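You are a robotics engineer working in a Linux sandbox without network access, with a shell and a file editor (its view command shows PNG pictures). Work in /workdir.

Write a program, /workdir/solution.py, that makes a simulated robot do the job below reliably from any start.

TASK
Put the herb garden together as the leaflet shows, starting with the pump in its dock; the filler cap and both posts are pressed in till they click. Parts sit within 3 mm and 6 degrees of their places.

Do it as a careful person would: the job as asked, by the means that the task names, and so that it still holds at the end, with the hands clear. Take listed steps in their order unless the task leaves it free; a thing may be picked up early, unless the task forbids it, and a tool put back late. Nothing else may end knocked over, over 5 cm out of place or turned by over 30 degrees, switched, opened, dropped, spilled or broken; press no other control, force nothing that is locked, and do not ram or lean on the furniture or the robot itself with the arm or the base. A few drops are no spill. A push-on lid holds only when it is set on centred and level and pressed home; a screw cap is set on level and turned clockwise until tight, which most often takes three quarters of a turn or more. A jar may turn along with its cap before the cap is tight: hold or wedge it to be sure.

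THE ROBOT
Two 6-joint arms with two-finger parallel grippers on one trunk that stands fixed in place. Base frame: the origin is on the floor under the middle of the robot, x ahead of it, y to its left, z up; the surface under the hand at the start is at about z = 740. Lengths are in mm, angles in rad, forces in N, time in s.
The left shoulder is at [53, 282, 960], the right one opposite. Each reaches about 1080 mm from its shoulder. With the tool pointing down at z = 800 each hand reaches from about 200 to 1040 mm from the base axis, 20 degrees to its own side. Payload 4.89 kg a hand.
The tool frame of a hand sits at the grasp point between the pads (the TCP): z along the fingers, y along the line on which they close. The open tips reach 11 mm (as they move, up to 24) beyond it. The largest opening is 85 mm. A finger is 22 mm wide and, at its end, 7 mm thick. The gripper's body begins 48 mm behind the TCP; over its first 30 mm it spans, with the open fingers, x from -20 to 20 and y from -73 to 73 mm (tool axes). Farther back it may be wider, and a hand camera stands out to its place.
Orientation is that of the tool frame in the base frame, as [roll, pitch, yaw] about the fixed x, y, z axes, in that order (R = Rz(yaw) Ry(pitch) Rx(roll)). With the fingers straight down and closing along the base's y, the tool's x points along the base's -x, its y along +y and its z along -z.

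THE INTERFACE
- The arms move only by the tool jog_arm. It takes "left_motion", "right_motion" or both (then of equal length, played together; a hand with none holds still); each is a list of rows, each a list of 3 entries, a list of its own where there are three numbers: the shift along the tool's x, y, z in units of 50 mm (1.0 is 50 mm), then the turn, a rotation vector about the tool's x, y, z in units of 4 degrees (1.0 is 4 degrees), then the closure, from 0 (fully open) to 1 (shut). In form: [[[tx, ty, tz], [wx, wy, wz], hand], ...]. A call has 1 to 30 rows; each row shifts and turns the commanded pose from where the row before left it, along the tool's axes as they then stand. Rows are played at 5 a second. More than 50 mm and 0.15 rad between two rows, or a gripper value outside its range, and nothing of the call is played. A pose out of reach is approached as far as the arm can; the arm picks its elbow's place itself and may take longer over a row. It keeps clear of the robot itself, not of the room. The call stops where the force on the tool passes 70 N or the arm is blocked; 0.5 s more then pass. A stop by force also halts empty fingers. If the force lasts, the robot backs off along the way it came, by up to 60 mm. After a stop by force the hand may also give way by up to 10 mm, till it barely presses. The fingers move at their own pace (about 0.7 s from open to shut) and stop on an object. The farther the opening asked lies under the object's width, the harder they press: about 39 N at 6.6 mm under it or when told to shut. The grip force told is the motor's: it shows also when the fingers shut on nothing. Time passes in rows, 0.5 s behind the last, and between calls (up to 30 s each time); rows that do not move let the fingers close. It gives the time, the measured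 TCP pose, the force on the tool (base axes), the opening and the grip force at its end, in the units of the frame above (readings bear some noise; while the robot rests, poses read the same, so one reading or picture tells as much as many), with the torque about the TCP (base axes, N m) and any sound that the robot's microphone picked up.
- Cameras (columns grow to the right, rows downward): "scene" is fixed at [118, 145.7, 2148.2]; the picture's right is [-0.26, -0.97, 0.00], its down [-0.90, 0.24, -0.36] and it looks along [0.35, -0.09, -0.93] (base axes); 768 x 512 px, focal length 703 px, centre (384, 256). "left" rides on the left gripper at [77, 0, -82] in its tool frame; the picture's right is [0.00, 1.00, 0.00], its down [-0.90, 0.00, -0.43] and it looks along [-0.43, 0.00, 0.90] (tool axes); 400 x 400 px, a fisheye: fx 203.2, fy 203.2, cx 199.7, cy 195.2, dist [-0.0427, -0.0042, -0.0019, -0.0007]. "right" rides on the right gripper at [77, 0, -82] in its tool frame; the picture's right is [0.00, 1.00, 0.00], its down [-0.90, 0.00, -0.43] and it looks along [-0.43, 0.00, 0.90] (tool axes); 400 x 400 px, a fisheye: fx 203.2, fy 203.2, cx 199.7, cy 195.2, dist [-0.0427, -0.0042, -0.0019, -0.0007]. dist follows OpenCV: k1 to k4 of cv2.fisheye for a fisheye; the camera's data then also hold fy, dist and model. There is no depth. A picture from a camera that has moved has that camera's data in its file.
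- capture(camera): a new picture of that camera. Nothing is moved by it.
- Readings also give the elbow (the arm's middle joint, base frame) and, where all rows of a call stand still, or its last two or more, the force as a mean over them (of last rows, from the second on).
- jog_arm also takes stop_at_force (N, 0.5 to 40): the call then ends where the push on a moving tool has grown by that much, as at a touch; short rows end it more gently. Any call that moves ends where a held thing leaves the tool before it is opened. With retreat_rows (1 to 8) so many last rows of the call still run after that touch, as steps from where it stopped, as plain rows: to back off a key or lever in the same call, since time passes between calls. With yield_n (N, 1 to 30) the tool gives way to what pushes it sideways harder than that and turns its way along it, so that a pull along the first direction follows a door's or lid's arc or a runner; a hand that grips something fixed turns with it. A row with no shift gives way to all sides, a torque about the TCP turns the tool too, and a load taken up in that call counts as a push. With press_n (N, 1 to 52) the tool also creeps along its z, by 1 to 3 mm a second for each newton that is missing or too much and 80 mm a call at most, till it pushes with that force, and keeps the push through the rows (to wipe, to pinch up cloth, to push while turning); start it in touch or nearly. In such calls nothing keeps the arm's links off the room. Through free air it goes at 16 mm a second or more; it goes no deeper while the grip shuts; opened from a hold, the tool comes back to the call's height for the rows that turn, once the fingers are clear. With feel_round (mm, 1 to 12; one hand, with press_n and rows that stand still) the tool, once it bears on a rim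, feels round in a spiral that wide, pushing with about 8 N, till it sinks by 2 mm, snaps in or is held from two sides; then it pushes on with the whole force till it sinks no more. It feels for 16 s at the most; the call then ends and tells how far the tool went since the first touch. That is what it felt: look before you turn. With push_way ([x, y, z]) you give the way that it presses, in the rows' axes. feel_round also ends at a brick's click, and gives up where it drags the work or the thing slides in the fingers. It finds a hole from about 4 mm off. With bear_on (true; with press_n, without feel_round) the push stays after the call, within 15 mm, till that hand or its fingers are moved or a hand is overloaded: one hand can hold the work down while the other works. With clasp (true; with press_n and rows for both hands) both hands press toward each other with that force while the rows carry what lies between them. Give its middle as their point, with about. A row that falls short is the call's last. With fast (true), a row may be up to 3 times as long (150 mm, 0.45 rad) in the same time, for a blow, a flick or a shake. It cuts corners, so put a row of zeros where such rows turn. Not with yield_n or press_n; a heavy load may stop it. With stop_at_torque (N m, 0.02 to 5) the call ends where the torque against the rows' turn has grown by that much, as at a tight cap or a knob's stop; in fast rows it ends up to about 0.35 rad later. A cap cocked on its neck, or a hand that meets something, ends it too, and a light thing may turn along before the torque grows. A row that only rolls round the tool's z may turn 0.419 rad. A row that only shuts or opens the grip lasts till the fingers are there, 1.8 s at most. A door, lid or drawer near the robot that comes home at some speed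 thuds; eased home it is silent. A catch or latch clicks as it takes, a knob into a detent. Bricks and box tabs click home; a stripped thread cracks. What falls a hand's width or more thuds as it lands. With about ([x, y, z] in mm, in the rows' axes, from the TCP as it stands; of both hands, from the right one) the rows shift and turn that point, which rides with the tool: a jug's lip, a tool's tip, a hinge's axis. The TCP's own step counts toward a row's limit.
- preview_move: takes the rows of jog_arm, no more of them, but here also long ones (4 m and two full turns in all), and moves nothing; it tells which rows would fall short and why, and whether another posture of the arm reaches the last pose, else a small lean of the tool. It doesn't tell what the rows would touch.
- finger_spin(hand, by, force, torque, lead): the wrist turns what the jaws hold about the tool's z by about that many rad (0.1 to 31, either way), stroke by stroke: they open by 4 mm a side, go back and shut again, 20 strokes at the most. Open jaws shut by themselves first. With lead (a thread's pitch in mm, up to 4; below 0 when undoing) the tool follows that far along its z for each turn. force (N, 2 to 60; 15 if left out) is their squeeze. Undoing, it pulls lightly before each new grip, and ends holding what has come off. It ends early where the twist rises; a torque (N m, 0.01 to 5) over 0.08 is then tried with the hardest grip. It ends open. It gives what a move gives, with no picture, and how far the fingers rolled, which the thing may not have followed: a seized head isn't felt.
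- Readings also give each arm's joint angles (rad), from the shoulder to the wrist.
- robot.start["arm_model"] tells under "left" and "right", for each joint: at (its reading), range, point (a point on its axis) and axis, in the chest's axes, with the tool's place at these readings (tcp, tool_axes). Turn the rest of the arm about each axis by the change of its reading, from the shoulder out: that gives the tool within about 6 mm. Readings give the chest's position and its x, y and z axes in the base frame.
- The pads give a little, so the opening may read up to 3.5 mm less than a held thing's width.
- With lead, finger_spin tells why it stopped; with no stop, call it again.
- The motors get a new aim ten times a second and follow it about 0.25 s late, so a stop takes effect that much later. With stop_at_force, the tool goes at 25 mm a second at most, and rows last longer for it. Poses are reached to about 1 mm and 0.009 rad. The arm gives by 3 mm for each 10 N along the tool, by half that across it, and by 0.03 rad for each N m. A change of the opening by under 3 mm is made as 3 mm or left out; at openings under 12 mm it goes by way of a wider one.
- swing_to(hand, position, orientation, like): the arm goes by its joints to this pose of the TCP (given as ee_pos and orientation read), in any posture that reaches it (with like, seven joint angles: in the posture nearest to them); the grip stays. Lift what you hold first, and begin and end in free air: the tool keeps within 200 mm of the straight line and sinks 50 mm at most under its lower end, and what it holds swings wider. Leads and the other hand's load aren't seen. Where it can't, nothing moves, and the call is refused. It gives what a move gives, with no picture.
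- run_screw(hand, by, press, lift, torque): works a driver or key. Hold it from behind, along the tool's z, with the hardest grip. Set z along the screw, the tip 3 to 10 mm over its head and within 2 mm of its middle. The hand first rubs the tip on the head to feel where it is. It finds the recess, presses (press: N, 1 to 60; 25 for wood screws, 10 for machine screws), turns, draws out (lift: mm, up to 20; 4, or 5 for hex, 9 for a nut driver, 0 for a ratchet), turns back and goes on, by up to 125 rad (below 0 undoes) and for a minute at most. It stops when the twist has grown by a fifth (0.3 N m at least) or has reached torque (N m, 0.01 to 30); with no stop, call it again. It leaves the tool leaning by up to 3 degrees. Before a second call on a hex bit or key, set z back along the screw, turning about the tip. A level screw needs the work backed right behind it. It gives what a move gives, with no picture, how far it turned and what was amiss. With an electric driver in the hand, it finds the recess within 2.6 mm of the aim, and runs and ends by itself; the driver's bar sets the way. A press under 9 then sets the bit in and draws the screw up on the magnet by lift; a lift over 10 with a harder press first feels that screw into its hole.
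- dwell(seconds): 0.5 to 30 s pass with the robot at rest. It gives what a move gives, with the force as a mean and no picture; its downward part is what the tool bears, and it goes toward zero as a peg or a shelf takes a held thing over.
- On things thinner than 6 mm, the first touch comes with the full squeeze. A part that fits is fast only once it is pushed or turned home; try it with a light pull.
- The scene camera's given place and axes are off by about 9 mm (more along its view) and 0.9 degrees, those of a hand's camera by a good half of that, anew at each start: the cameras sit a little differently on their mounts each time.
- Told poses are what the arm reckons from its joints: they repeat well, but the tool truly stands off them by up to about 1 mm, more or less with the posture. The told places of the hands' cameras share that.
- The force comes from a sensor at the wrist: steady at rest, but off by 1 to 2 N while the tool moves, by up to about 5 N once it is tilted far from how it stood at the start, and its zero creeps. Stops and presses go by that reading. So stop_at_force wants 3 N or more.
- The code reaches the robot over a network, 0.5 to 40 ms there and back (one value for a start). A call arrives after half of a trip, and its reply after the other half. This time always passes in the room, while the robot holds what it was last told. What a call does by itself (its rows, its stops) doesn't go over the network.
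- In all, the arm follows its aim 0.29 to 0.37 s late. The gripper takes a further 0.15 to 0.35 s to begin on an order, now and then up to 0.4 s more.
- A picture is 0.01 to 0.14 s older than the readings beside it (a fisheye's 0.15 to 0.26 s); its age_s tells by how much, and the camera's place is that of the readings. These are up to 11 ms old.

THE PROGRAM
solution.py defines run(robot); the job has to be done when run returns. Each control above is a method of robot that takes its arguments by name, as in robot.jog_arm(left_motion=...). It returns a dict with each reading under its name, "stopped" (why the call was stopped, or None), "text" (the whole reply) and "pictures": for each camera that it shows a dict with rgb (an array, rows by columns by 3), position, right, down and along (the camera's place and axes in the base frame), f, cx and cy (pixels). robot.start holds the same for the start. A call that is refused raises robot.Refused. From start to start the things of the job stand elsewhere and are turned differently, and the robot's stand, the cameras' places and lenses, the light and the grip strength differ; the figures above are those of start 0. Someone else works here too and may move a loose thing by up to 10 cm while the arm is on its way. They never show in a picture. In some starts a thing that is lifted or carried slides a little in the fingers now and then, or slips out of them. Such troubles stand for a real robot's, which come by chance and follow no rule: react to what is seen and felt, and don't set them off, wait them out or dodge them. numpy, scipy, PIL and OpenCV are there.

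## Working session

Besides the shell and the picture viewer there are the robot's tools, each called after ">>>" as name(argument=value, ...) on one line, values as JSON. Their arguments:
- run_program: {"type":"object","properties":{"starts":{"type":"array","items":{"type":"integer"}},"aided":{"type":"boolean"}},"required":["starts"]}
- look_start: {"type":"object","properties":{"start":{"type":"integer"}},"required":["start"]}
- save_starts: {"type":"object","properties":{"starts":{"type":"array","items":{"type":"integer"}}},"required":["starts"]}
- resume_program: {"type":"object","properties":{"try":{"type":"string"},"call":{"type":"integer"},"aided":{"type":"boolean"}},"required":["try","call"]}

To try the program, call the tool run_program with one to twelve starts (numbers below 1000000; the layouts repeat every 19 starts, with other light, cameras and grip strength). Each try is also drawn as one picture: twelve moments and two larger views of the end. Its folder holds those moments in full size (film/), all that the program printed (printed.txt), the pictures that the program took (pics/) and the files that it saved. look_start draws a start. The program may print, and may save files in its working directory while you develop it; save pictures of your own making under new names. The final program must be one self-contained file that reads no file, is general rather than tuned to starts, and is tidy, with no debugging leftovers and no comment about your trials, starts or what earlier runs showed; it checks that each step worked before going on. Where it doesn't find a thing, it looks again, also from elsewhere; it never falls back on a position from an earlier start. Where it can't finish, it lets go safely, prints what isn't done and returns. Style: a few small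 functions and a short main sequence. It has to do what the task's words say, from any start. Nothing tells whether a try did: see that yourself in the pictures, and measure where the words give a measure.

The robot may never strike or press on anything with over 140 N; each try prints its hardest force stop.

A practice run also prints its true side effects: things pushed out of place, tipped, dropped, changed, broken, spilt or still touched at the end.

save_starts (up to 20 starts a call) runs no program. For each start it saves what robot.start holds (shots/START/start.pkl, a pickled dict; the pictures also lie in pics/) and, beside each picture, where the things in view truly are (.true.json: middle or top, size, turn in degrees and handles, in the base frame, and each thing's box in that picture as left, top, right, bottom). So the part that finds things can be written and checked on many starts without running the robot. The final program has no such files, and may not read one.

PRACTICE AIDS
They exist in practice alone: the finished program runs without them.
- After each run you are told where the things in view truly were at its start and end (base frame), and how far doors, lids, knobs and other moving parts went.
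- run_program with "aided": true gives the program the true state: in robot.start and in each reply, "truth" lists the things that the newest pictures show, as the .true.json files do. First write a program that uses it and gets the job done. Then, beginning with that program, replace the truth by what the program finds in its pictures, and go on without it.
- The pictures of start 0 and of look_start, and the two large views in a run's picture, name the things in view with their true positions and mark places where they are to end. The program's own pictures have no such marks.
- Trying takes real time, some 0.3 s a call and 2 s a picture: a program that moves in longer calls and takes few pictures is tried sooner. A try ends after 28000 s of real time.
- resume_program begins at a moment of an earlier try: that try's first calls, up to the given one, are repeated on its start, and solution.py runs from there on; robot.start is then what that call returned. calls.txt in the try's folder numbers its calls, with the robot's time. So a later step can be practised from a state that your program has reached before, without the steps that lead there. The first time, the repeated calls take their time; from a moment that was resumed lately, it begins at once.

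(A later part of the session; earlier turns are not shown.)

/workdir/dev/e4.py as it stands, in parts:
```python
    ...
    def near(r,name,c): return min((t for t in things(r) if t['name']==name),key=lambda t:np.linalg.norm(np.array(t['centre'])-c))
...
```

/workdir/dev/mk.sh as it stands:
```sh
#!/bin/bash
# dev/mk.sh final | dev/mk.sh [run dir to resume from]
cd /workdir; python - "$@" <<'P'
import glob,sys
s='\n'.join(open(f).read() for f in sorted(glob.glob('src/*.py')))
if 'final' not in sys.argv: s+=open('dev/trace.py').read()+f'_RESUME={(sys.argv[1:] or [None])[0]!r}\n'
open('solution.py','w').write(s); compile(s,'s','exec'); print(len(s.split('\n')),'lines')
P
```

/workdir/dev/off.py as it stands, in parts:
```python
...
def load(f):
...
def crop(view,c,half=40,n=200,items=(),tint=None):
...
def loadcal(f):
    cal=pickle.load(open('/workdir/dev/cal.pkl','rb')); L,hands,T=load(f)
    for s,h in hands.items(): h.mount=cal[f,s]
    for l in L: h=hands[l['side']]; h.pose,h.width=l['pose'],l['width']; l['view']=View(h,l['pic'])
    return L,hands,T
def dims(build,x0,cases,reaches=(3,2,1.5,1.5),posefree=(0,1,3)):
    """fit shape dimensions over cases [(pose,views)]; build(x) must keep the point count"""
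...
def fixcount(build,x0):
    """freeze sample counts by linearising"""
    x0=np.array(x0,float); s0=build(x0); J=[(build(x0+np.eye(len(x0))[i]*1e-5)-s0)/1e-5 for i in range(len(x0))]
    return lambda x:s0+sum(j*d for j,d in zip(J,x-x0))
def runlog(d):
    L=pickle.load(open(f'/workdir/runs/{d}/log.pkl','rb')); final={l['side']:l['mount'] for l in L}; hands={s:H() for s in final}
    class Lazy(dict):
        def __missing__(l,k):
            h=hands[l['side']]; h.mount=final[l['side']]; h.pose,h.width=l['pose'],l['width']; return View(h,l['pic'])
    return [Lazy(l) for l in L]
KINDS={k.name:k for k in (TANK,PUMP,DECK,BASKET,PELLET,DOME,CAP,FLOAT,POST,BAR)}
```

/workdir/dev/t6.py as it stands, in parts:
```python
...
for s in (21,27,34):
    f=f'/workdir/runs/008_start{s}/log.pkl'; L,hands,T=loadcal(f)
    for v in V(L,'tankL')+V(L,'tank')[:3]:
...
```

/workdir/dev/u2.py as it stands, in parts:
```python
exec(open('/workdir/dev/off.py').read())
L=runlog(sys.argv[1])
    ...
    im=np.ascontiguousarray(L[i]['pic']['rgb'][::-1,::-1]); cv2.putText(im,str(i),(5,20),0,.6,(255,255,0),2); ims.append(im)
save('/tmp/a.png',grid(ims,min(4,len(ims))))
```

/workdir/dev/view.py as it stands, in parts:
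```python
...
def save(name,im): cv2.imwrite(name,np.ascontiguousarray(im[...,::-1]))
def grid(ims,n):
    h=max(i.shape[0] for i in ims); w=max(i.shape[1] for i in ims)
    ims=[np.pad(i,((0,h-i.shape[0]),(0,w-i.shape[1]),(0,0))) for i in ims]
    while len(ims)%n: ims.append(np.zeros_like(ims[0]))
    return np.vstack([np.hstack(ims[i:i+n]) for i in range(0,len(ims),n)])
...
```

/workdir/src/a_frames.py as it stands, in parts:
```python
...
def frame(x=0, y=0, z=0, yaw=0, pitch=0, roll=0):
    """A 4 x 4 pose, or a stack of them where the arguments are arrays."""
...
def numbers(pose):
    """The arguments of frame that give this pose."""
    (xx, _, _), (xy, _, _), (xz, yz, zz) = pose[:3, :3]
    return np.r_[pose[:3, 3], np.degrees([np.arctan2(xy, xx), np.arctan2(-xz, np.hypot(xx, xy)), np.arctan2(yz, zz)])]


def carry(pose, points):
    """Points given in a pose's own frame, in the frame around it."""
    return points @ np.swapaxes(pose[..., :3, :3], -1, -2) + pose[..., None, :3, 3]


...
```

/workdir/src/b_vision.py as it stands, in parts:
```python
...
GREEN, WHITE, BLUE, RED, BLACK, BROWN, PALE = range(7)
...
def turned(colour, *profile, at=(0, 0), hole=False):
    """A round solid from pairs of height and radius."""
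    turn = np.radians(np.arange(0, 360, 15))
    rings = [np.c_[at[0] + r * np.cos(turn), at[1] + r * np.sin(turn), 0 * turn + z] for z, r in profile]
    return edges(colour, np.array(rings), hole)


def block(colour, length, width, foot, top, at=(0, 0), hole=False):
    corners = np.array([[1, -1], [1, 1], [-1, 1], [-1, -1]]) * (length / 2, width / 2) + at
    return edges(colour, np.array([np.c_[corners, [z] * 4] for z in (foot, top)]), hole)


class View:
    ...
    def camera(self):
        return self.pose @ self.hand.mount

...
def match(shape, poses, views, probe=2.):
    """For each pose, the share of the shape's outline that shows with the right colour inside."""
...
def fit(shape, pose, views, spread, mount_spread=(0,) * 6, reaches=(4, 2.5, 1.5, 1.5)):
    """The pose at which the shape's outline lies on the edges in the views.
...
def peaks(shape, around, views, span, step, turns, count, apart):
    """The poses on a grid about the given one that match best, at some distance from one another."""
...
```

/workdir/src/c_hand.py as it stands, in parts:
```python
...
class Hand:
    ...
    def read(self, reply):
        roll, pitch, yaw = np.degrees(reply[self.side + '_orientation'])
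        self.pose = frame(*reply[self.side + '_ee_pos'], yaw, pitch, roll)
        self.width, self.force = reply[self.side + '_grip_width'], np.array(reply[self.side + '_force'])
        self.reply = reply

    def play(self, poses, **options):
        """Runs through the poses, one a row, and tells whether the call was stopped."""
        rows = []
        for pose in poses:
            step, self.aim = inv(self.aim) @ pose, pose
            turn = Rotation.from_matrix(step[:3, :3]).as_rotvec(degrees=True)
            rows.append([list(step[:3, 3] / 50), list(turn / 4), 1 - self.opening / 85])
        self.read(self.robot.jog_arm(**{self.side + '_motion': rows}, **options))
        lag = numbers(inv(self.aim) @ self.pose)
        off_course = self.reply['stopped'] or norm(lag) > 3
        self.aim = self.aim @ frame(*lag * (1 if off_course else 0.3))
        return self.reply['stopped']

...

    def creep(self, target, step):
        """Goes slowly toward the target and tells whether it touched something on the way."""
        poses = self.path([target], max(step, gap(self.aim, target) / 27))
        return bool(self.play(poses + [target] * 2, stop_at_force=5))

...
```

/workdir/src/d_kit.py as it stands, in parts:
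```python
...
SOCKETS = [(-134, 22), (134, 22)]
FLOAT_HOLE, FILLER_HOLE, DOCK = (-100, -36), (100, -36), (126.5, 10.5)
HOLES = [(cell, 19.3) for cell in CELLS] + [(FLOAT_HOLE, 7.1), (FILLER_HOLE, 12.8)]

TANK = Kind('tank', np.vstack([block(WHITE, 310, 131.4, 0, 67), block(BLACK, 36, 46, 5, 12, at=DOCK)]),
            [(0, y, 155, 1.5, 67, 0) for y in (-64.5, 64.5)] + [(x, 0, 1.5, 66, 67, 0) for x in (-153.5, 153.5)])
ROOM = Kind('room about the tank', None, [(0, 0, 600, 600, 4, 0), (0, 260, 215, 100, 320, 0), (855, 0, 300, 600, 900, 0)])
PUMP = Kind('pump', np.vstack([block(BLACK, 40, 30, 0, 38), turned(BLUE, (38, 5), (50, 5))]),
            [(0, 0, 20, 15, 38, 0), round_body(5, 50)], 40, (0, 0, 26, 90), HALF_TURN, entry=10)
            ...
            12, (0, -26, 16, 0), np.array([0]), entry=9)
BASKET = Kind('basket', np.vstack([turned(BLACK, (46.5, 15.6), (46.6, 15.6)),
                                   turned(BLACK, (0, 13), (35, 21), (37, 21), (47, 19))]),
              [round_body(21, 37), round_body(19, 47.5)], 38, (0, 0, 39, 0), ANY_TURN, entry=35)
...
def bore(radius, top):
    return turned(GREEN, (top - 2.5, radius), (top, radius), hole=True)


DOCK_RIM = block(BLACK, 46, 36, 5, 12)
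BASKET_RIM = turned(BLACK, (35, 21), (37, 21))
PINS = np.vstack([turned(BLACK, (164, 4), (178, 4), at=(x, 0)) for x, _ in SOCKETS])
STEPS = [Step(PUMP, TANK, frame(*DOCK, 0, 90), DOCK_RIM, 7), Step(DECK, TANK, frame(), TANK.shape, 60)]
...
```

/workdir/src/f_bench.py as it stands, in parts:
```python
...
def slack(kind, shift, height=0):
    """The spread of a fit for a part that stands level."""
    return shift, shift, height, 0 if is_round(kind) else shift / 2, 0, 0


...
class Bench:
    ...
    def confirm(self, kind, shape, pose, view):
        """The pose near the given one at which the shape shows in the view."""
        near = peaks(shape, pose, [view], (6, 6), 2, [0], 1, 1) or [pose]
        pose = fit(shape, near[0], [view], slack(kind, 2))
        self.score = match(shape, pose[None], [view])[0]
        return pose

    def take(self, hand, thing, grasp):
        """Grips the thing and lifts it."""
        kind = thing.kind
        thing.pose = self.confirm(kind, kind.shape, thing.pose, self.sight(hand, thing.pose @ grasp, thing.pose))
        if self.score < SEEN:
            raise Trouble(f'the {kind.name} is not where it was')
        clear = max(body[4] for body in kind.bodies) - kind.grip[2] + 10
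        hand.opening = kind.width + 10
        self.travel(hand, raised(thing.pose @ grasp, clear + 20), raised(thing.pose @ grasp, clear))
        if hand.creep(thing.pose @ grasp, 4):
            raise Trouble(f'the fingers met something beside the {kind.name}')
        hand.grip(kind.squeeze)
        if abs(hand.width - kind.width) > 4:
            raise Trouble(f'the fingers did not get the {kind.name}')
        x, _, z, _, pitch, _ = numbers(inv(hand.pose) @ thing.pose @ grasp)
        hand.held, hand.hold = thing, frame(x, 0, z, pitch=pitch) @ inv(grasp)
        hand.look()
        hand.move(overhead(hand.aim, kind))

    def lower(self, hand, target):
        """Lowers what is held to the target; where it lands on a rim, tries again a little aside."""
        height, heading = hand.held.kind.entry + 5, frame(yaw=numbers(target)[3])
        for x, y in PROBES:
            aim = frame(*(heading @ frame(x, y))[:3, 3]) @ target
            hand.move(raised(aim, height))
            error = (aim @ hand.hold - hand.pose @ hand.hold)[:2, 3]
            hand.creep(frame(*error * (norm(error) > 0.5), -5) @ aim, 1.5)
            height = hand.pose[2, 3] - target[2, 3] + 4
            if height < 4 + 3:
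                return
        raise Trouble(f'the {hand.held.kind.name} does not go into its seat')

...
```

```bash
cd /workdir && cat > dev/u4.py <<'E'
exec(open('/workdir/dev/off.py').read())
# u4.py run idx... : crops of confirms
L=runlog(sys.argv[1]); ims=[]
idx=[int(a) for a in sys.argv[2:]] or [i for i,l in enumerate(L) if 'confirm' in l]
for i in idx:
    l=L[i]; v=l['view']; name,part,p0,p=l['confirm']; k=KINDS[name]
    sh=k.shape if part else next(s.mate for s in STEPS if s.kind is k)
    c=carry(p,sh[:,:3]).mean(0); half=max(30,abs(sh[:,:2]).max()*1.6)
    im=crop(v,c,half,320,[(sh,p)]); cv2.putText(im,f'{i} {name}',(5,15),0,.5,(255,255,0),1); ims.append(im)
save('/tmp/a.png',grid(ims,min(5,len(ims))))
E
python dev/u4.py 011_start0
```

```text
(no output)
```

View /tmp/a.png

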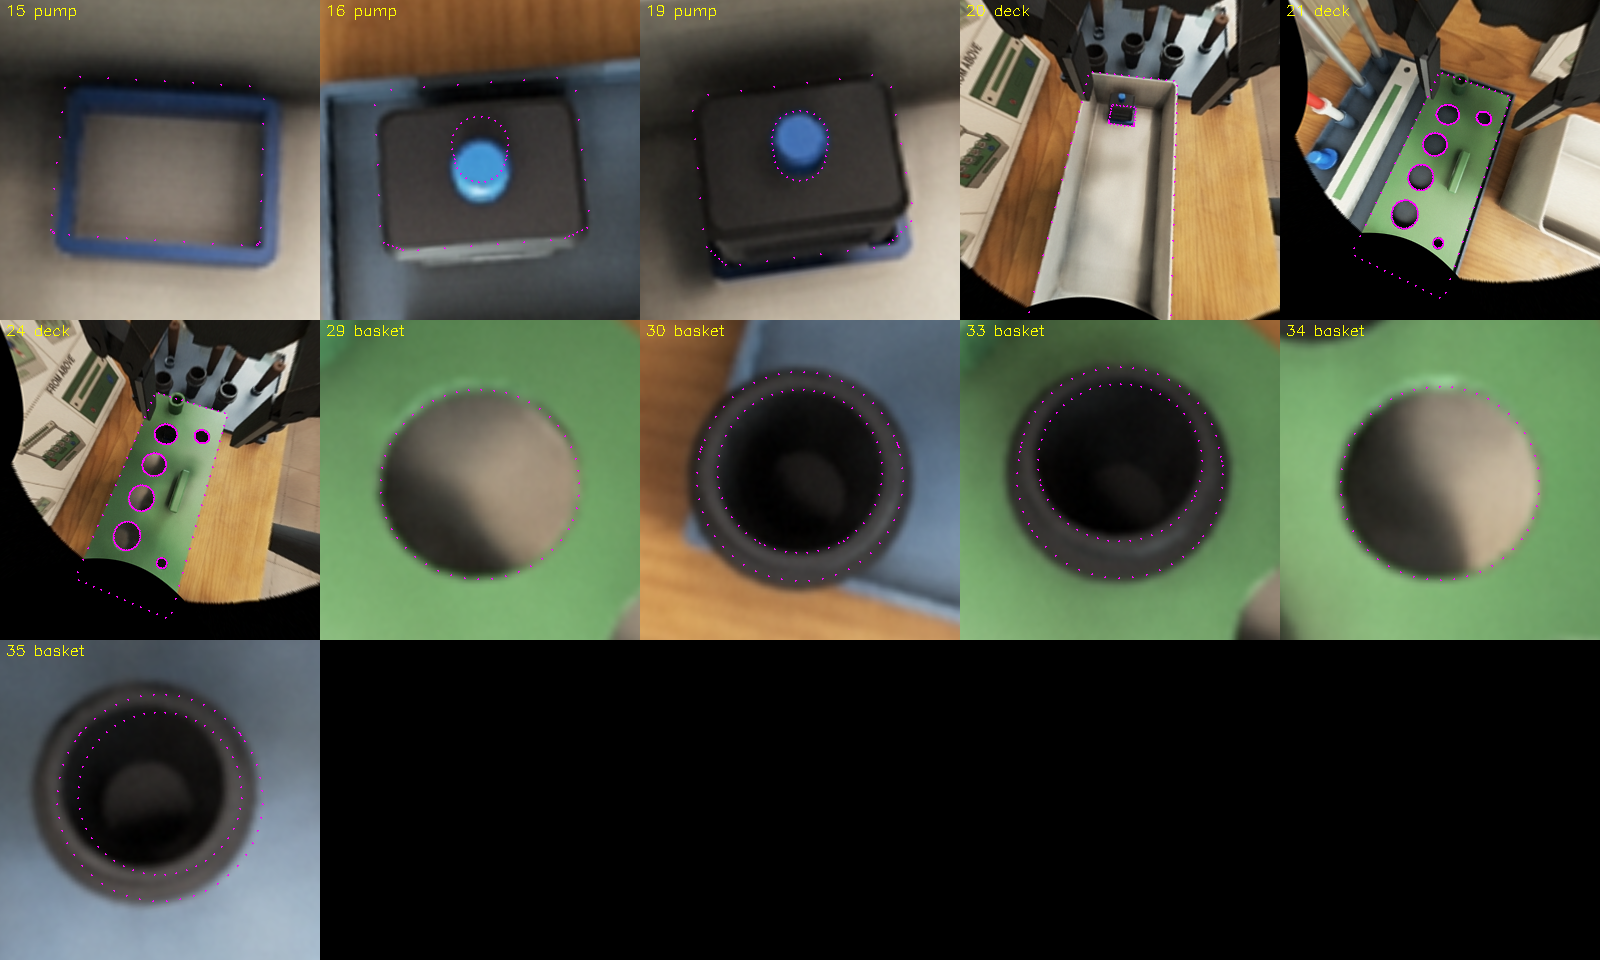

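```bash
cd /workdir && cat > dev/u5.py <<'E'
exec(open('/workdir/dev/off.py').read())
L=runlog('011_start0')
seen={}
for l in L:
    for t in l['truth'] or []: seen.setdefault(t['name'],t['size'])
print(seen)
ims=[]
for i in (31,32,36):
    l=L[i]; p=l['pose']@l['held'][1]; ims.append(crop(l['view'],carry(p,np.array([[0,0,25.]]))[0],36,400,[(BASKET.shape,p)]))
M=runlog('010_start0')
for i in (28,39,40,42,45):
    l=M[i]; c=[t for t in l['truth'] if t['name']=='grow basket']; t=min(c,key=lambda t:norm(np.array(t['centre'])-l['pose'][:3,3])); p=frame(*t['centre'][:2],t['foot_top_z'][0])
    ims.append(crop(l['view'],t['centre'],36,400,[(BASKET.shape,p)]))
g=grid(ims,4); save('/tmp/a.png',(255*(g/255)**.6).astype(np.uint8))
E
python dev/u5.py
```

```text
{'water pump': [40.0, 30.0, 50.0], 'grow deck': [310.0, 132.0, 32.0], 'grow basket': [42.0, 42.0, 48.0], 'peat pellet': [27.0, 27.0, 54.0], 'sprout dome': [46.0, 46.0, 35.0], 'float stick': [22.0, 22.0, 81.0], 'light bar': [304.0, 40.0, 16.0], 'filler cap': [34.0, 34.0, 25.0]}
```

View /tmp/a.png

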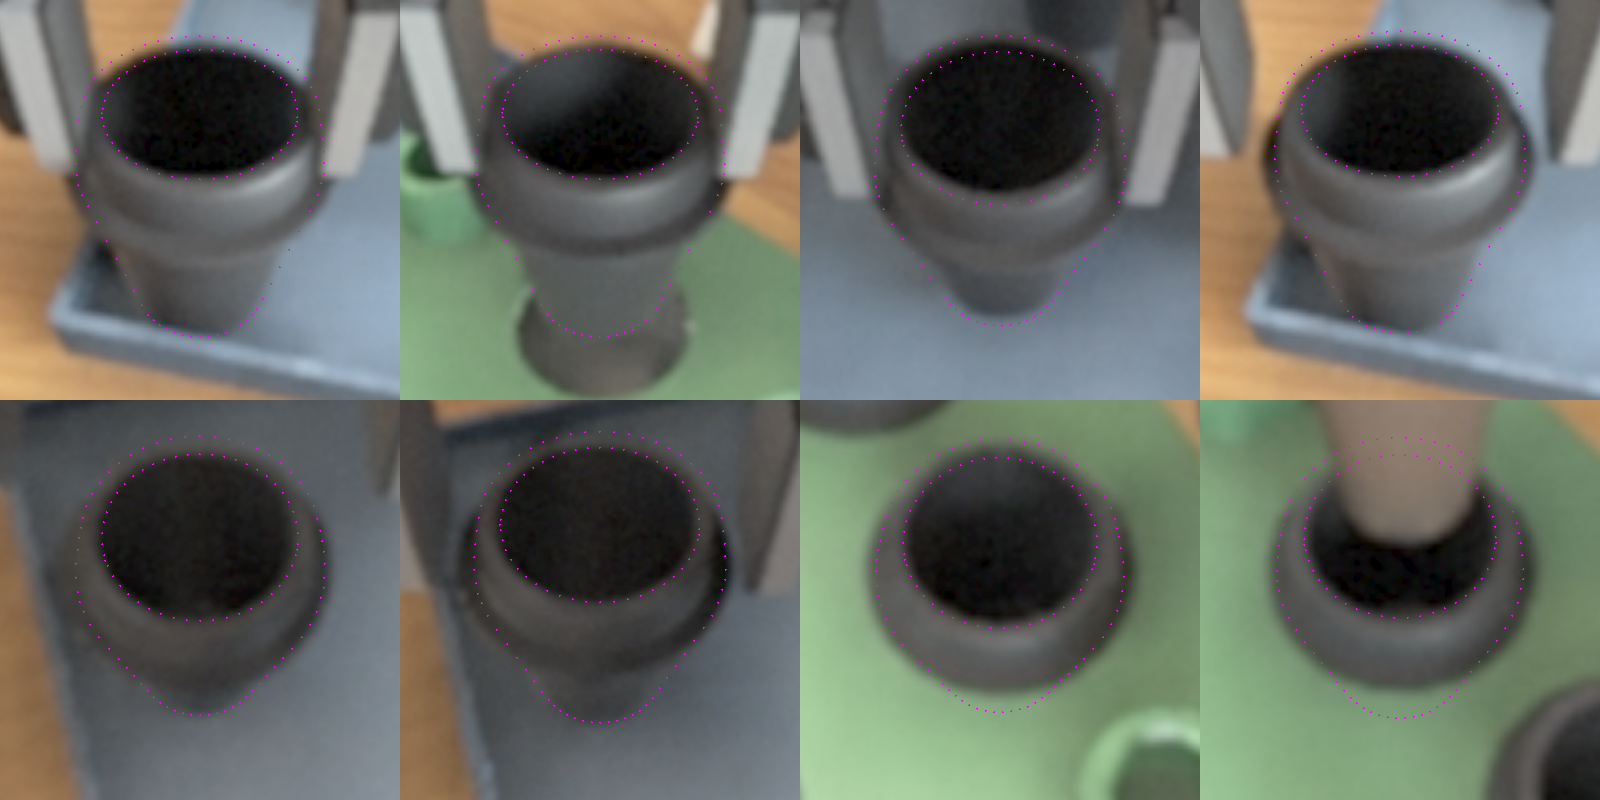

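```bash
cd /workdir && cat > dev/u6.py <<'E'
exec(open('/workdir/dev/off.py').read())
cases=[]
for d in ('010_start0','011_start0'):
    L=runlog(d)
    for l in L:
        if l['side']!='right' or l['held'] or 'take' not in l['name'] or l['width']<40: continue
        for t in l['truth'] or []:
            if t['name']=='grow basket' and norm(np.array(t['centre'])-l['pose'][:3,3])<170:
                cases.append((frame(*t['centre'][:2],744),[l['view']]))
print(len(cases))
b=lambda x:np.vstack([turned(BLACK,(x[0],x[1]),(x[0]+.1,x[1])),turned(BLACK,(x[2],x[3]),(x[2]+1,x[3]),(x[4],18.5))])
x0=[46,15.6,35.5,22.3,45]
dims(fixcount(b,x0),x0,cases,posefree=())
dims(fixcount(b,x0),x0,cases,posefree=(0,1))
L=runlog('011_start0'); l=L[15]; p=l['confirm'][3]
b=lambda x:np.vstack([block(BLUE,x[0],x[1],7,x[4]),block(BLUE,x[2],x[3],7,x[4],hole=True)])
x0=[48,38,42,32,12]
x,P=dims(fixcount(b,x0),x0,[(frame(758,-142,740,0),[l['view']])],reaches=(4,3,2,1.5))
print(numbers(P[0]), numbers(inv([t for t in L[20]['things'] if t[0]=='tank'][0][1])@P[0]))
save('/tmp/a.png',crop(l['view'],[758,-142,750],36,400,[(b(x),P[0])]))
E
python dev/u6.py
```

```text
22
dims [46.92 15.55 36.11 22.8  44.78] median 0.4 1488
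dims [47.53 15.45 36.89 22.73 45.29] median 0.21 1508Traceback (most recent call last):
  File "/workdir/dev/u6.py", line 18, in <module>
    x,P=dims(fixcount(b,x0),x0,[(frame(758,-142,740,0),[l['view']])],reaches=(4,3,2,1.5))
             ~~~~~~~~^^^^^^
  File "<string>", line 70, in fixcount
ValueError: operands could not be broadcast together with shapes (108,10) (104,10) 
```

```bash
cd /workdir && sed -i 's/x0=\[48,38,42,32,12\]/x0=[48.2,38.2,42.2,32.2,12.1]/' dev/u6.py && python dev/u6.py; python - <<'E'
import numpy as np
for r in (4,4.1,5,5.1,32,32.2,38,38.2,42,42.2,48,48.2): print(r, r**.6/1.6, end='; ')
E
```

```text
22
dims [46.92 15.55 36.11 22.8  44.78] median 0.4 1488
dims [47.53 15.45 36.89 22.73 45.29] median 0.21 1508
dims [46.34 35.66 42.81 31.85 18.82] median 0.1 53
[ 757.46 -140.38  740.      0.     -0.      0.  ] [126.61  13.29   0.    90.29  -0.     0.  ]
4 1.4358729437462936; 4.1 1.457304585289317; 5 1.6415798777523543; 5.1 1.6612007671721907; 32 4.999999999999999; 32.2 5.018726630604112; 38 5.543067603685161; 38.2 5.560553647101036; 42 5.886126502759331; 42.2 5.90292802587341; 48 6.377122503128954; 48.2 6.393052049483745; 
```

```bash
cd /workdir && python - <<'E'
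p='src/d_kit.py'; s=open(p).read()
s=s.replace("""np.vstack([turned(BLACK, (46.5, 15.6), (46.6, 15.6)),
                                   turned(BLACK, (0, 13), (35, 21), (37, 21), (47, 19))])""","""np.vstack([turned(BLACK, (47.3, 15.5), (47.4, 15.5)),
                                   turned(BLACK, (0, 13), (36.5, 22.7), (37.5, 22.7), (45.2, 18.5))])""")
s=s.replace("BASKET_RIM = turned(BLACK, (35, 21), (37, 21))","BASKET_RIM = bore(22.7, 37.5)")
s=s.replace("DOCK_RIM = block(BLACK, 46, 36, 5, 12)","DOCK_RIM = np.vstack([block(BLUE, 47, 36.3, 7, 16), block(BLUE, 42.5, 32, 7, 16, hole=True)])")
s=s.replace("(126.5, 10.5)","(127, 13)").replace("block(BLACK, 36, 46, 5, 12, at=DOCK)","block(BLACK, 36, 47, 7, 16, at=DOCK)")
open(p,'w').write(s)
p='src/c_hand.py'; s=open(p).read()
s=s.replace("def creep(self, target, step):","def creep(self, target, step, force):").replace("stop_at_force=5","stop_at_force=force")
s=s.replace("""        lag = numbers(""","""        if 'left the tool' in (self.reply['stopped'] or ''):
            self.held = None
        lag = numbers(""")
open(p,'w').write(s)
p='src/f_bench.py'; s=open(p).read()
s=s.replace("hand.creep(thing.pose @ grasp, 4)","hand.creep(thing.pose @ grasp, 4, 5)").replace("-5) @ aim, 1.5)","-7) @ aim, 1.5, 10)")
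s=s.replace("""        near = peaks(shape, pose, [view], (6, 6), 2, [0], 1, 1) or [pose]
        pose = fit(shape, near[0], [view], slack(kind, 2))
""","""        pose = fit(shape, pose, [view], slack(kind, 2))
""")
open(p,'w').write(s)
E
cat > dev/u7.py <<'E'
exec(open('/workdir/dev/off.py').read())
L=runlog('011_start0')
for i,l in enumerate(L):
    if 'confirm' not in l: continue
    name,part,p0,p=l['confirm']; k=KINDS[name]; sh=k.shape if part else next(s.mate for s in STEPS if s.kind is k)
    if i==15: p0=p0@frame(2.5,-.5)
    if i==19: p0=p0@frame(2,-3.5)
    q=fit(sh,p0,[l['view']],slack(k,2)); print(i,name,part,numbers(p0)[:4],numbers(q)[:4],match(sh,q[None],[l['view']]))
E
python dev/u7.py; dev/mk.sh
```

```text
15 pump False [ 757.17 -140.77  740.     -0.28] [ 757.47 -140.82  740.      0.06] [0.82]
16 pump True [563.94 414.73 744.     0.81] [564.35 414.87 744.     2.13] [0.45]
19 pump True [ 758.06 -141.68  747.   -179.88] [ 757.95 -141.23  747.    179.35] [0.49]
20 deck False [744.8  -13.7  740.   -90.28] [744.96 -11.92 740.   -90.05] [0.83]
21 deck True [701.97 248.97 744.     2.57] [702.13 248.82 744.     2.64] [0.88]
24 deck True [745.03 -12.79 800.   -89.94] [744.99 -13.51 800.   -90.07] [0.83]
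29 basket False [767.46  69.7  800.   -90.2 ] [767.19  70.03 800.   -90.2 ] [0.95]
30 basket True [ 571.61 -219.38  744.      0.  ] [ 570.82 -219.79  744.      0.  ] [0.96]
33 basket True [767.19  70.03 777.    29.8 ] [767.    70.08 777.    29.8 ] [0.89]
34 basket False [767.26  13.7  800.   -90.2 ] [766.98  13.72 800.   -90.2 ] [0.96]
35 basket True [ 679.62 -251.02  744.      0.  ] [ 679.63 -250.76  744.      0.  ] [0.95]
787 lines
```

```bash
cd /workdir && cat > dev/u8.py <<'E'
exec(open('/workdir/dev/off.py').read())
def grey(im):
    f=cv2.GaussianBlur(im.astype(np.float32),(0,0),1); hi,lo=f.max(2),f.min(2); return np.repeat(np.clip(255-400*(hi-lo)/(hi+20),0,255).astype(np.uint8)[...,None],3,2)
ims=[];top=[]
L=runlog('011_start0'); M=runlog('010_start0')
for l,c,h in ((L[16],(564,415,775),40),(L[19],(758,-141,775),40),(M[59],(594,-424,761),40),(M[62],(767,70,835),40),(M[83],(766,424,840),95),(M[79],(704,421,790),55),(M[86],(766,-145,900),95),(M[82],(700,85,830),55)):
    im=crop(l['view'],c,h,200); top.append(im); ims.append(grey(im))
rows=top+ims
top=[];ims=[]
for s in (19,21,22,23,25,26,27,31):
    D,hands,T=loadcal(f'/workdir/runs/008_start{s}/log.pkl') if False else loadcal([k[0] for k in pickle.load(open('/workdir/dev/cal.pkl','rb')) if f'start{s}/' in k[0]][0])
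    t=[t for t in T if t['name']=='water pump'][0]; v=min((l['view'] for l in D if l['side']=='left'),key=lambda v:norm(v.camera()[:3,3]-t['centre']))
    im=crop(v,t['centre'],45,200); top.append(im); ims.append(grey(im))
save('/tmp/a.png',grid(rows+top+ims,8))
E
python dev/u8.py
```

```text
(no output)
```

View /tmp/a.png

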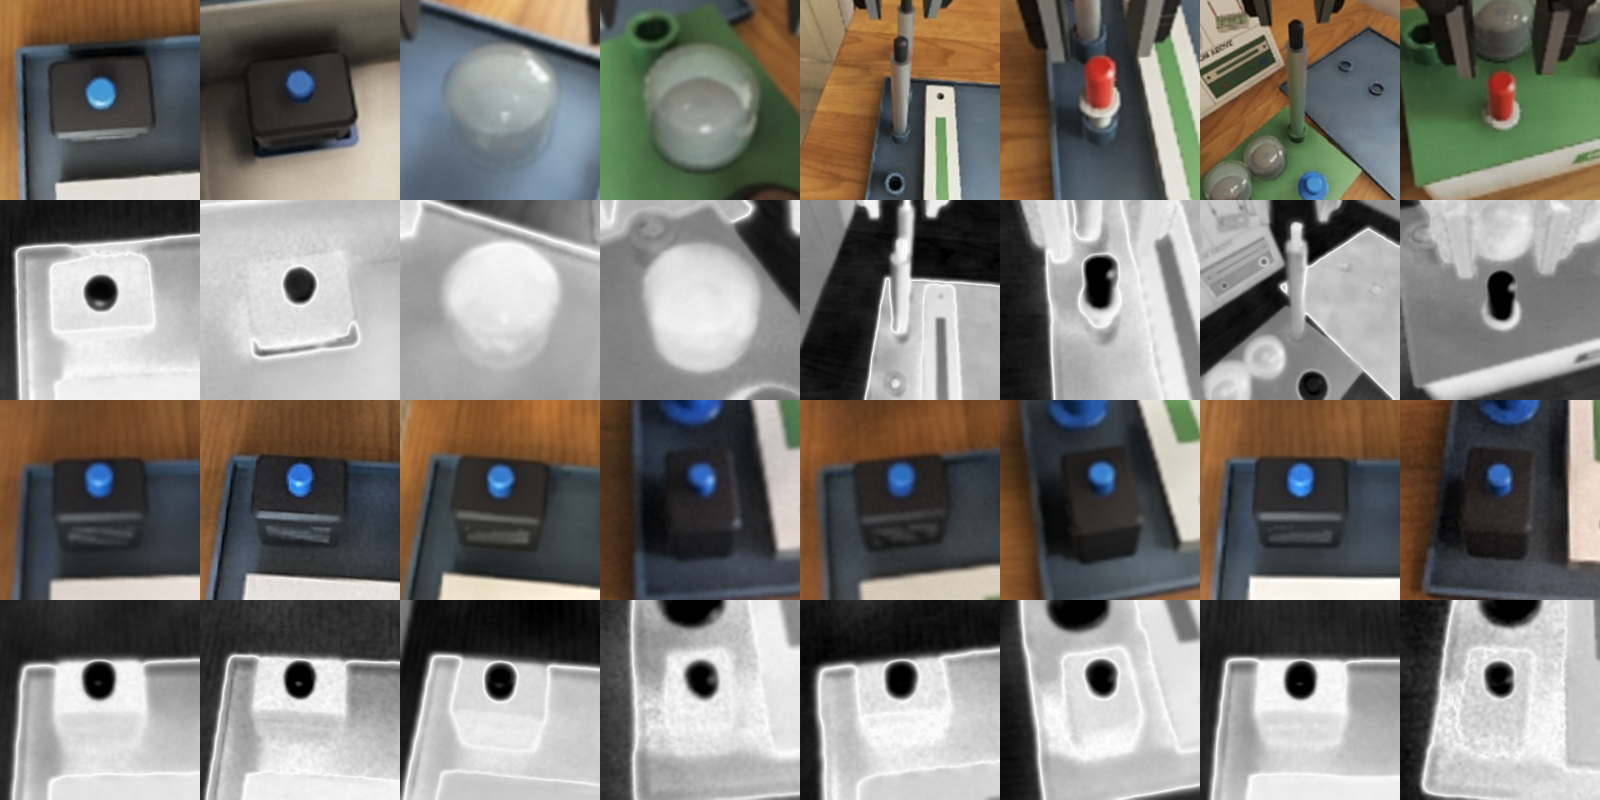

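```bash
cd /workdir && python - <<'E'
p='src/d_kit.py'; s=open(p).read()
s=s.replace("np.vstack([block(BLACK, 40, 30, 0, 38), turned(BLUE, (38, 5), (50, 5))])","np.vstack([block(BLACK, 40, 30, 0, 38)] + 3 * [turned(BLUE, (38, 5), (50, 5))])")
open(p,'w').write(s)
E
python dev/u7.py | head -3; dev/mk.sh
```

```text
15 pump False [ 757.17 -140.77  740.     -0.28] [ 757.47 -140.82  740.      0.06] [0.82]
16 pump True [563.94 414.73 744.     0.81] [564.34 414.87 744.     1.88] [0.71]
19 pump True [ 758.06 -141.68  747.   -179.88] [ 757.97 -141.46  747.    179.73] [0.71]
787 lines
```

>>> run_program(starts=[0,3,4,9], aided=true)

```text
start 0: the program ran to its end; ended at 731 s after 378 calls; force stops 0; side effects: none; picture: runs/012_start0/film.png
truly, at the start (base frame, mm): water pump middle [565.0, 415.0, 769.0], turned 3.0 degrees; grow deck middle [702.0, 249.0, 760.0], turned 3.0 degrees; grow basket middle [571.0, -220.0, 768.0], turned 114.0 degrees; peat pellet middle [597.0, -336.0, 771.0], turned -92.0 degrees; sprout dome middle [594.0, -424.0, 761.0], turned -92.0 degrees; grow basket middle [680.0, -251.0, 768.0], turned -92.0 degrees; peat pellet middle [677.0, -339.0, 771.0], turned -92.0 degrees; sprout dome middle [674.0, -427.0, 761.0], turned -92.0 degrees; grow basket middle [753.0, -270.0, 768.0], turned 92.0 degrees; peat pellet middle [727.0, -351.0, 771.0], turned 152.0 degrees; sprout dome middle [754.0, -429.0, 761.0], turned -92.0 degrees; grow basket middle [818.0, -233.0, 768.0], turned -51.0 degrees; peat pellet middle [841.0, -372.0, 771.0], turned -104.0 degrees; sprout dome middle [837.0, -448.0, 761.0], turned -111.0 degrees; float stick middle [704.0, 421.0, 784.0], turned -87.0 degrees; light bar middle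 [697.0, 367.0, 752.0], turned 3.0 degrees
truly, at the end (base frame, mm): grow deck middle [746.0, -13.0, 816.0], turned -90.0 degrees; grow basket middle [767.0, 70.0, 801.0], turned 145.0 degrees; peat pellet middle [769.0, 70.0, 807.0], turned -7.0 degrees; sprout dome middle [767.0, 69.0, 833.0], turned 37.0 degrees; grow basket middle [767.0, 14.0, 801.0], turned -40.0 degrees; peat pellet middle [768.0, 14.0, 807.0], turned -19.0 degrees; sprout dome middle [767.0, 14.0, 833.0], turned 20.0 degrees; grow basket middle [767.0, -42.0, 801.0], turned 33.0 degrees; peat pellet middle [767.0, -42.0, 807.0], turned 104.0 degrees; sprout dome middle [767.0, -43.0, 833.0], turned 160.0 degrees; grow basket middle [768.0, -97.0, 801.0], turned 29.0 degrees; peat pellet middle [769.0, -95.0, 807.0], turned -22.0 degrees; sprout dome middle [768.0, -97.0, 833.0], turned 29.0 degrees; float stick middle [704.0, 421.0, 784.0], turned -87.0 degrees; light bar middle [697.0, 367.0, 752.0], turned 3.0 degrees; filler cap middle [710.0, -113.0, 819.0], turned -160.0 degrees
EXC things if thing.kind is kind and thing.loose), key=lambda t: t.pose[0, 3])
ValueError: min() iterable argument is empty

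start 3: the program ran to its end; ended at 47 s after 18 calls; force stops 0; side effects: none; picture: runs/012_start3/film.png
truly, at the start (base frame, mm): water pump middle [555.0, 526.0, 769.0], turned -1.0 degrees; grow deck middle [683.0, 352.0, 760.0], turned -1.0 degrees; grow basket middle [591.0, -200.0, 768.0], turned -108.0 degrees; peat pellet middle [556.0, -273.0, 771.0], turned -159.0 degrees; sprout dome middle [625.0, -269.0, 761.0], turned -164.0 degrees; grow basket middle [661.0, -191.0, 768.0], turned 130.0 degrees; peat pellet middle [690.0, -258.0, 771.0], turned -70.0 degrees; sprout dome middle [665.0, -339.0, 761.0], turned -87.0 degrees; grow basket middle [801.0, -191.0, 768.0], turned -1.0 degrees; peat pellet middle [740.0, -273.0, 771.0], turned -176.0 degrees; sprout dome middle [756.0, -360.0, 761.0], turned -68.0 degrees; grow basket middle [812.0, -121.0, 768.0], turned 94.0 degrees; peat pellet middle [819.0, -242.0, 771.0], turned -87.0 degrees; sprout dome middle [825.0, -330.0, 761.0], turned -87.0 degrees; float stick middle [722.0, 516.0, 784.0], turned -89.0 degrees; light bar middle [685.0, 471.0, 752.0], turned -1.0 degrees
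truly, at the end (base frame, mm): water pump middle [555.0, 526.0, 769.0], turned -1.0 degrees; grow deck middle [683.0, 352.0, 760.0], turned -1.0 degrees; grow basket middle [591.0, -200.0, 768.0], turned -108.0 degrees; peat pellet middle [556.0, -273.0, 771.0], turned -159.0 degrees; sprout dome middle [625.0, -269.0, 761.0], turned -164.0 degrees; grow basket middle [661.0, -191.0, 768.0], turned 130.0 degrees; peat pellet middle [690.0, -258.0, 771.0], turned -70.0 degrees; sprout dome middle [665.0, -339.0, 761.0], turned -87.0 degrees; grow basket middle [801.0, -191.0, 768.0], turned -1.0 degrees; peat pellet middle [740.0, -273.0, 771.0], turned -176.0 degrees; sprout dome middle [756.0, -360.0, 761.0], turned -68.0 degrees; grow basket middle [812.0, -121.0, 768.0], turned 94.0 degrees; peat pellet middle [819.0, -242.0, 771.0], turned -87.0 degrees; sprout dome middle [825.0, -330.0, 761.0], turned -87.0 degrees; float stick middle [722.0, 516.0, 784.0], turned -89.0 degrees; light bar middle [685.0, 471.0, 752.0], turned -1.0 degrees
EXC  in route
    raise Trouble(f'the {hand.side} hand has no free way')
<run_path>.Trouble: the right hand has no free way

start 4: the program ran to its end; ended at 818 s after 407 calls; force stops 0; side effects: none; picture: runs/012_start4/film.png
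truly, at the start (base frame, mm): water pump middle [605.0, 340.0, 769.0], turned 4.0 degrees; grow deck middle [745.0, 177.0, 760.0], turned 4.0 degrees; grow basket middle [624.0, -392.0, 768.0], turned -118.0 degrees; peat pellet middle [659.0, -468.0, 771.0], turned 79.0 degrees; sprout dome middle [640.0, -529.0, 761.0], turned -90.0 degrees; grow basket middle [735.0, -329.0, 768.0], turned -81.0 degrees; peat pellet middle [756.0, -463.0, 771.0], turned 173.0 degrees; sprout dome middle [720.0, -529.0, 761.0], turned -90.0 degrees; grow basket middle [800.0, -353.0, 768.0], turned -90.0 degrees; peat pellet middle [824.0, -440.0, 771.0], turned -143.0 degrees; sprout dome middle [800.0, -529.0, 761.0], turned -90.0 degrees; grow basket middle [864.0, -319.0, 768.0], turned -165.0 degrees; peat pellet middle [882.0, -415.0, 771.0], turned -27.0 degrees; sprout dome middle [880.0, -529.0, 761.0], turned -90.0 degrees; float stick middle [770.0, 355.0, 784.0], turned -113.0 degrees; light bar middle [738.0, 295.0, 752.0], turned 4.0 degrees
truly, at the end (base frame, mm): grow deck middle [795.0, -114.0, 816.0], turned -90.0 degrees; grow basket middle [817.0, -31.0, 801.0], turned -68.0 degrees; peat pellet middle [817.0, -31.0, 807.0], turned 159.0 degrees; sprout dome middle [816.0, -31.0, 833.0], turned 10.0 degrees; grow basket middle [817.0, -86.0, 801.0], turned 19.0 degrees; peat pellet middle [817.0, -87.0, 807.0], turned -117.0 degrees; sprout dome middle [816.0, -88.0, 833.0], turned 19.0 degrees; grow basket middle [817.0, -142.0, 801.0], turned -150.0 degrees; peat pellet middle [817.0, -142.0, 807.0], turned 177.0 degrees; sprout dome middle [816.0, -141.0, 833.0], turned -90.0 degrees; grow basket middle [817.0, -198.0, 801.0], turned -45.0 degrees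; peat pellet middle [817.0, -198.0, 807.0], turned 42.0 degrees; sprout dome middle [816.0, -198.0, 833.0], turned 49.0 degrees; float stick middle [770.0, 355.0, 784.0], turned -113.0 degrees; light bar middle [816.0, -115.0, 971.0], turned -90.0 degrees; filler cap middle [759.0, -214.0, 819.0], turned -56.0 degrees

start 9: the program ran to its end; ended at 836 s after 443 calls; force stops 0; side effects: none; picture: runs/012_start9/film.png
truly, at the start (base frame, mm): water pump middle [612.0, 373.0, 769.0], turned 3.0 degrees; grow deck middle [750.0, 208.0, 760.0], turned 3.0 degrees; grow basket middle [631.0, -343.0, 768.0], turned -98.0 degrees; peat pellet middle [659.0, -429.0, 771.0], turned -80.0 degrees; sprout dome middle [640.0, -479.0, 761.0], turned -90.0 degrees; grow basket middle [720.0, -303.0, 768.0], turned -90.0 degrees; peat pellet middle [720.0, -363.0, 771.0], turned 107.0 degrees; sprout dome middle [717.0, -451.0, 761.0], turned 95.0 degrees; grow basket middle [815.0, -300.0, 768.0], turned 109.0 degrees; peat pellet middle [797.0, -423.0, 771.0], turned -4.0 degrees; sprout dome middle [800.0, -479.0, 761.0], turned -90.0 degrees; grow basket middle [900.0, -323.0, 768.0], turned 175.0 degrees; peat pellet middle [880.0, -391.0, 771.0], turned -90.0 degrees; sprout dome middle [866.0, -506.0, 761.0], turned -108.0 degrees; float stick middle [745.0, 401.0, 784.0], turned -165.0 degrees; light bar middle [744.0, 327.0, 752.0], turned 3.0 degrees
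truly, at the end (base frame, mm): grow deck middle [795.0, -63.0, 816.0], turned -90.0 degrees; grow basket middle [816.0, 21.0, 801.0], turned -48.0 degrees; peat pellet middle [817.0, 22.0, 807.0], turned 3.0 degrees; sprout dome middle [640.0, -479.0, 761.0], turned -90.0 degrees; grow basket middle [817.0, -35.0, 801.0], turned 20.0 degrees; peat pellet middle [818.0, -36.0, 807.0], turned 176.0 degrees; sprout dome middle [816.0, -36.0, 833.0], turned -175.0 degrees; grow basket middle [817.0, -91.0, 801.0], turned 158.0 degrees; peat pellet middle [817.0, -90.0, 807.0], turned 96.0 degrees; sprout dome middle [816.0, -90.0, 833.0], turned -81.0 degrees; grow basket middle [817.0, -148.0, 801.0], turned -135.0 degrees; peat pellet middle [817.0, -148.0, 807.0], turned 19.0 degrees; sprout dome middle [817.0, -148.0, 833.0], turned 23.0 degrees; float stick middle [743.0, 413.0, 784.0], turned -163.0 degrees; light bar middle [817.0, -63.0, 971.0], turned -90.0 degrees; filler cap middle [759.0, -163.0, 819.0], turned 174.0 degrees
```

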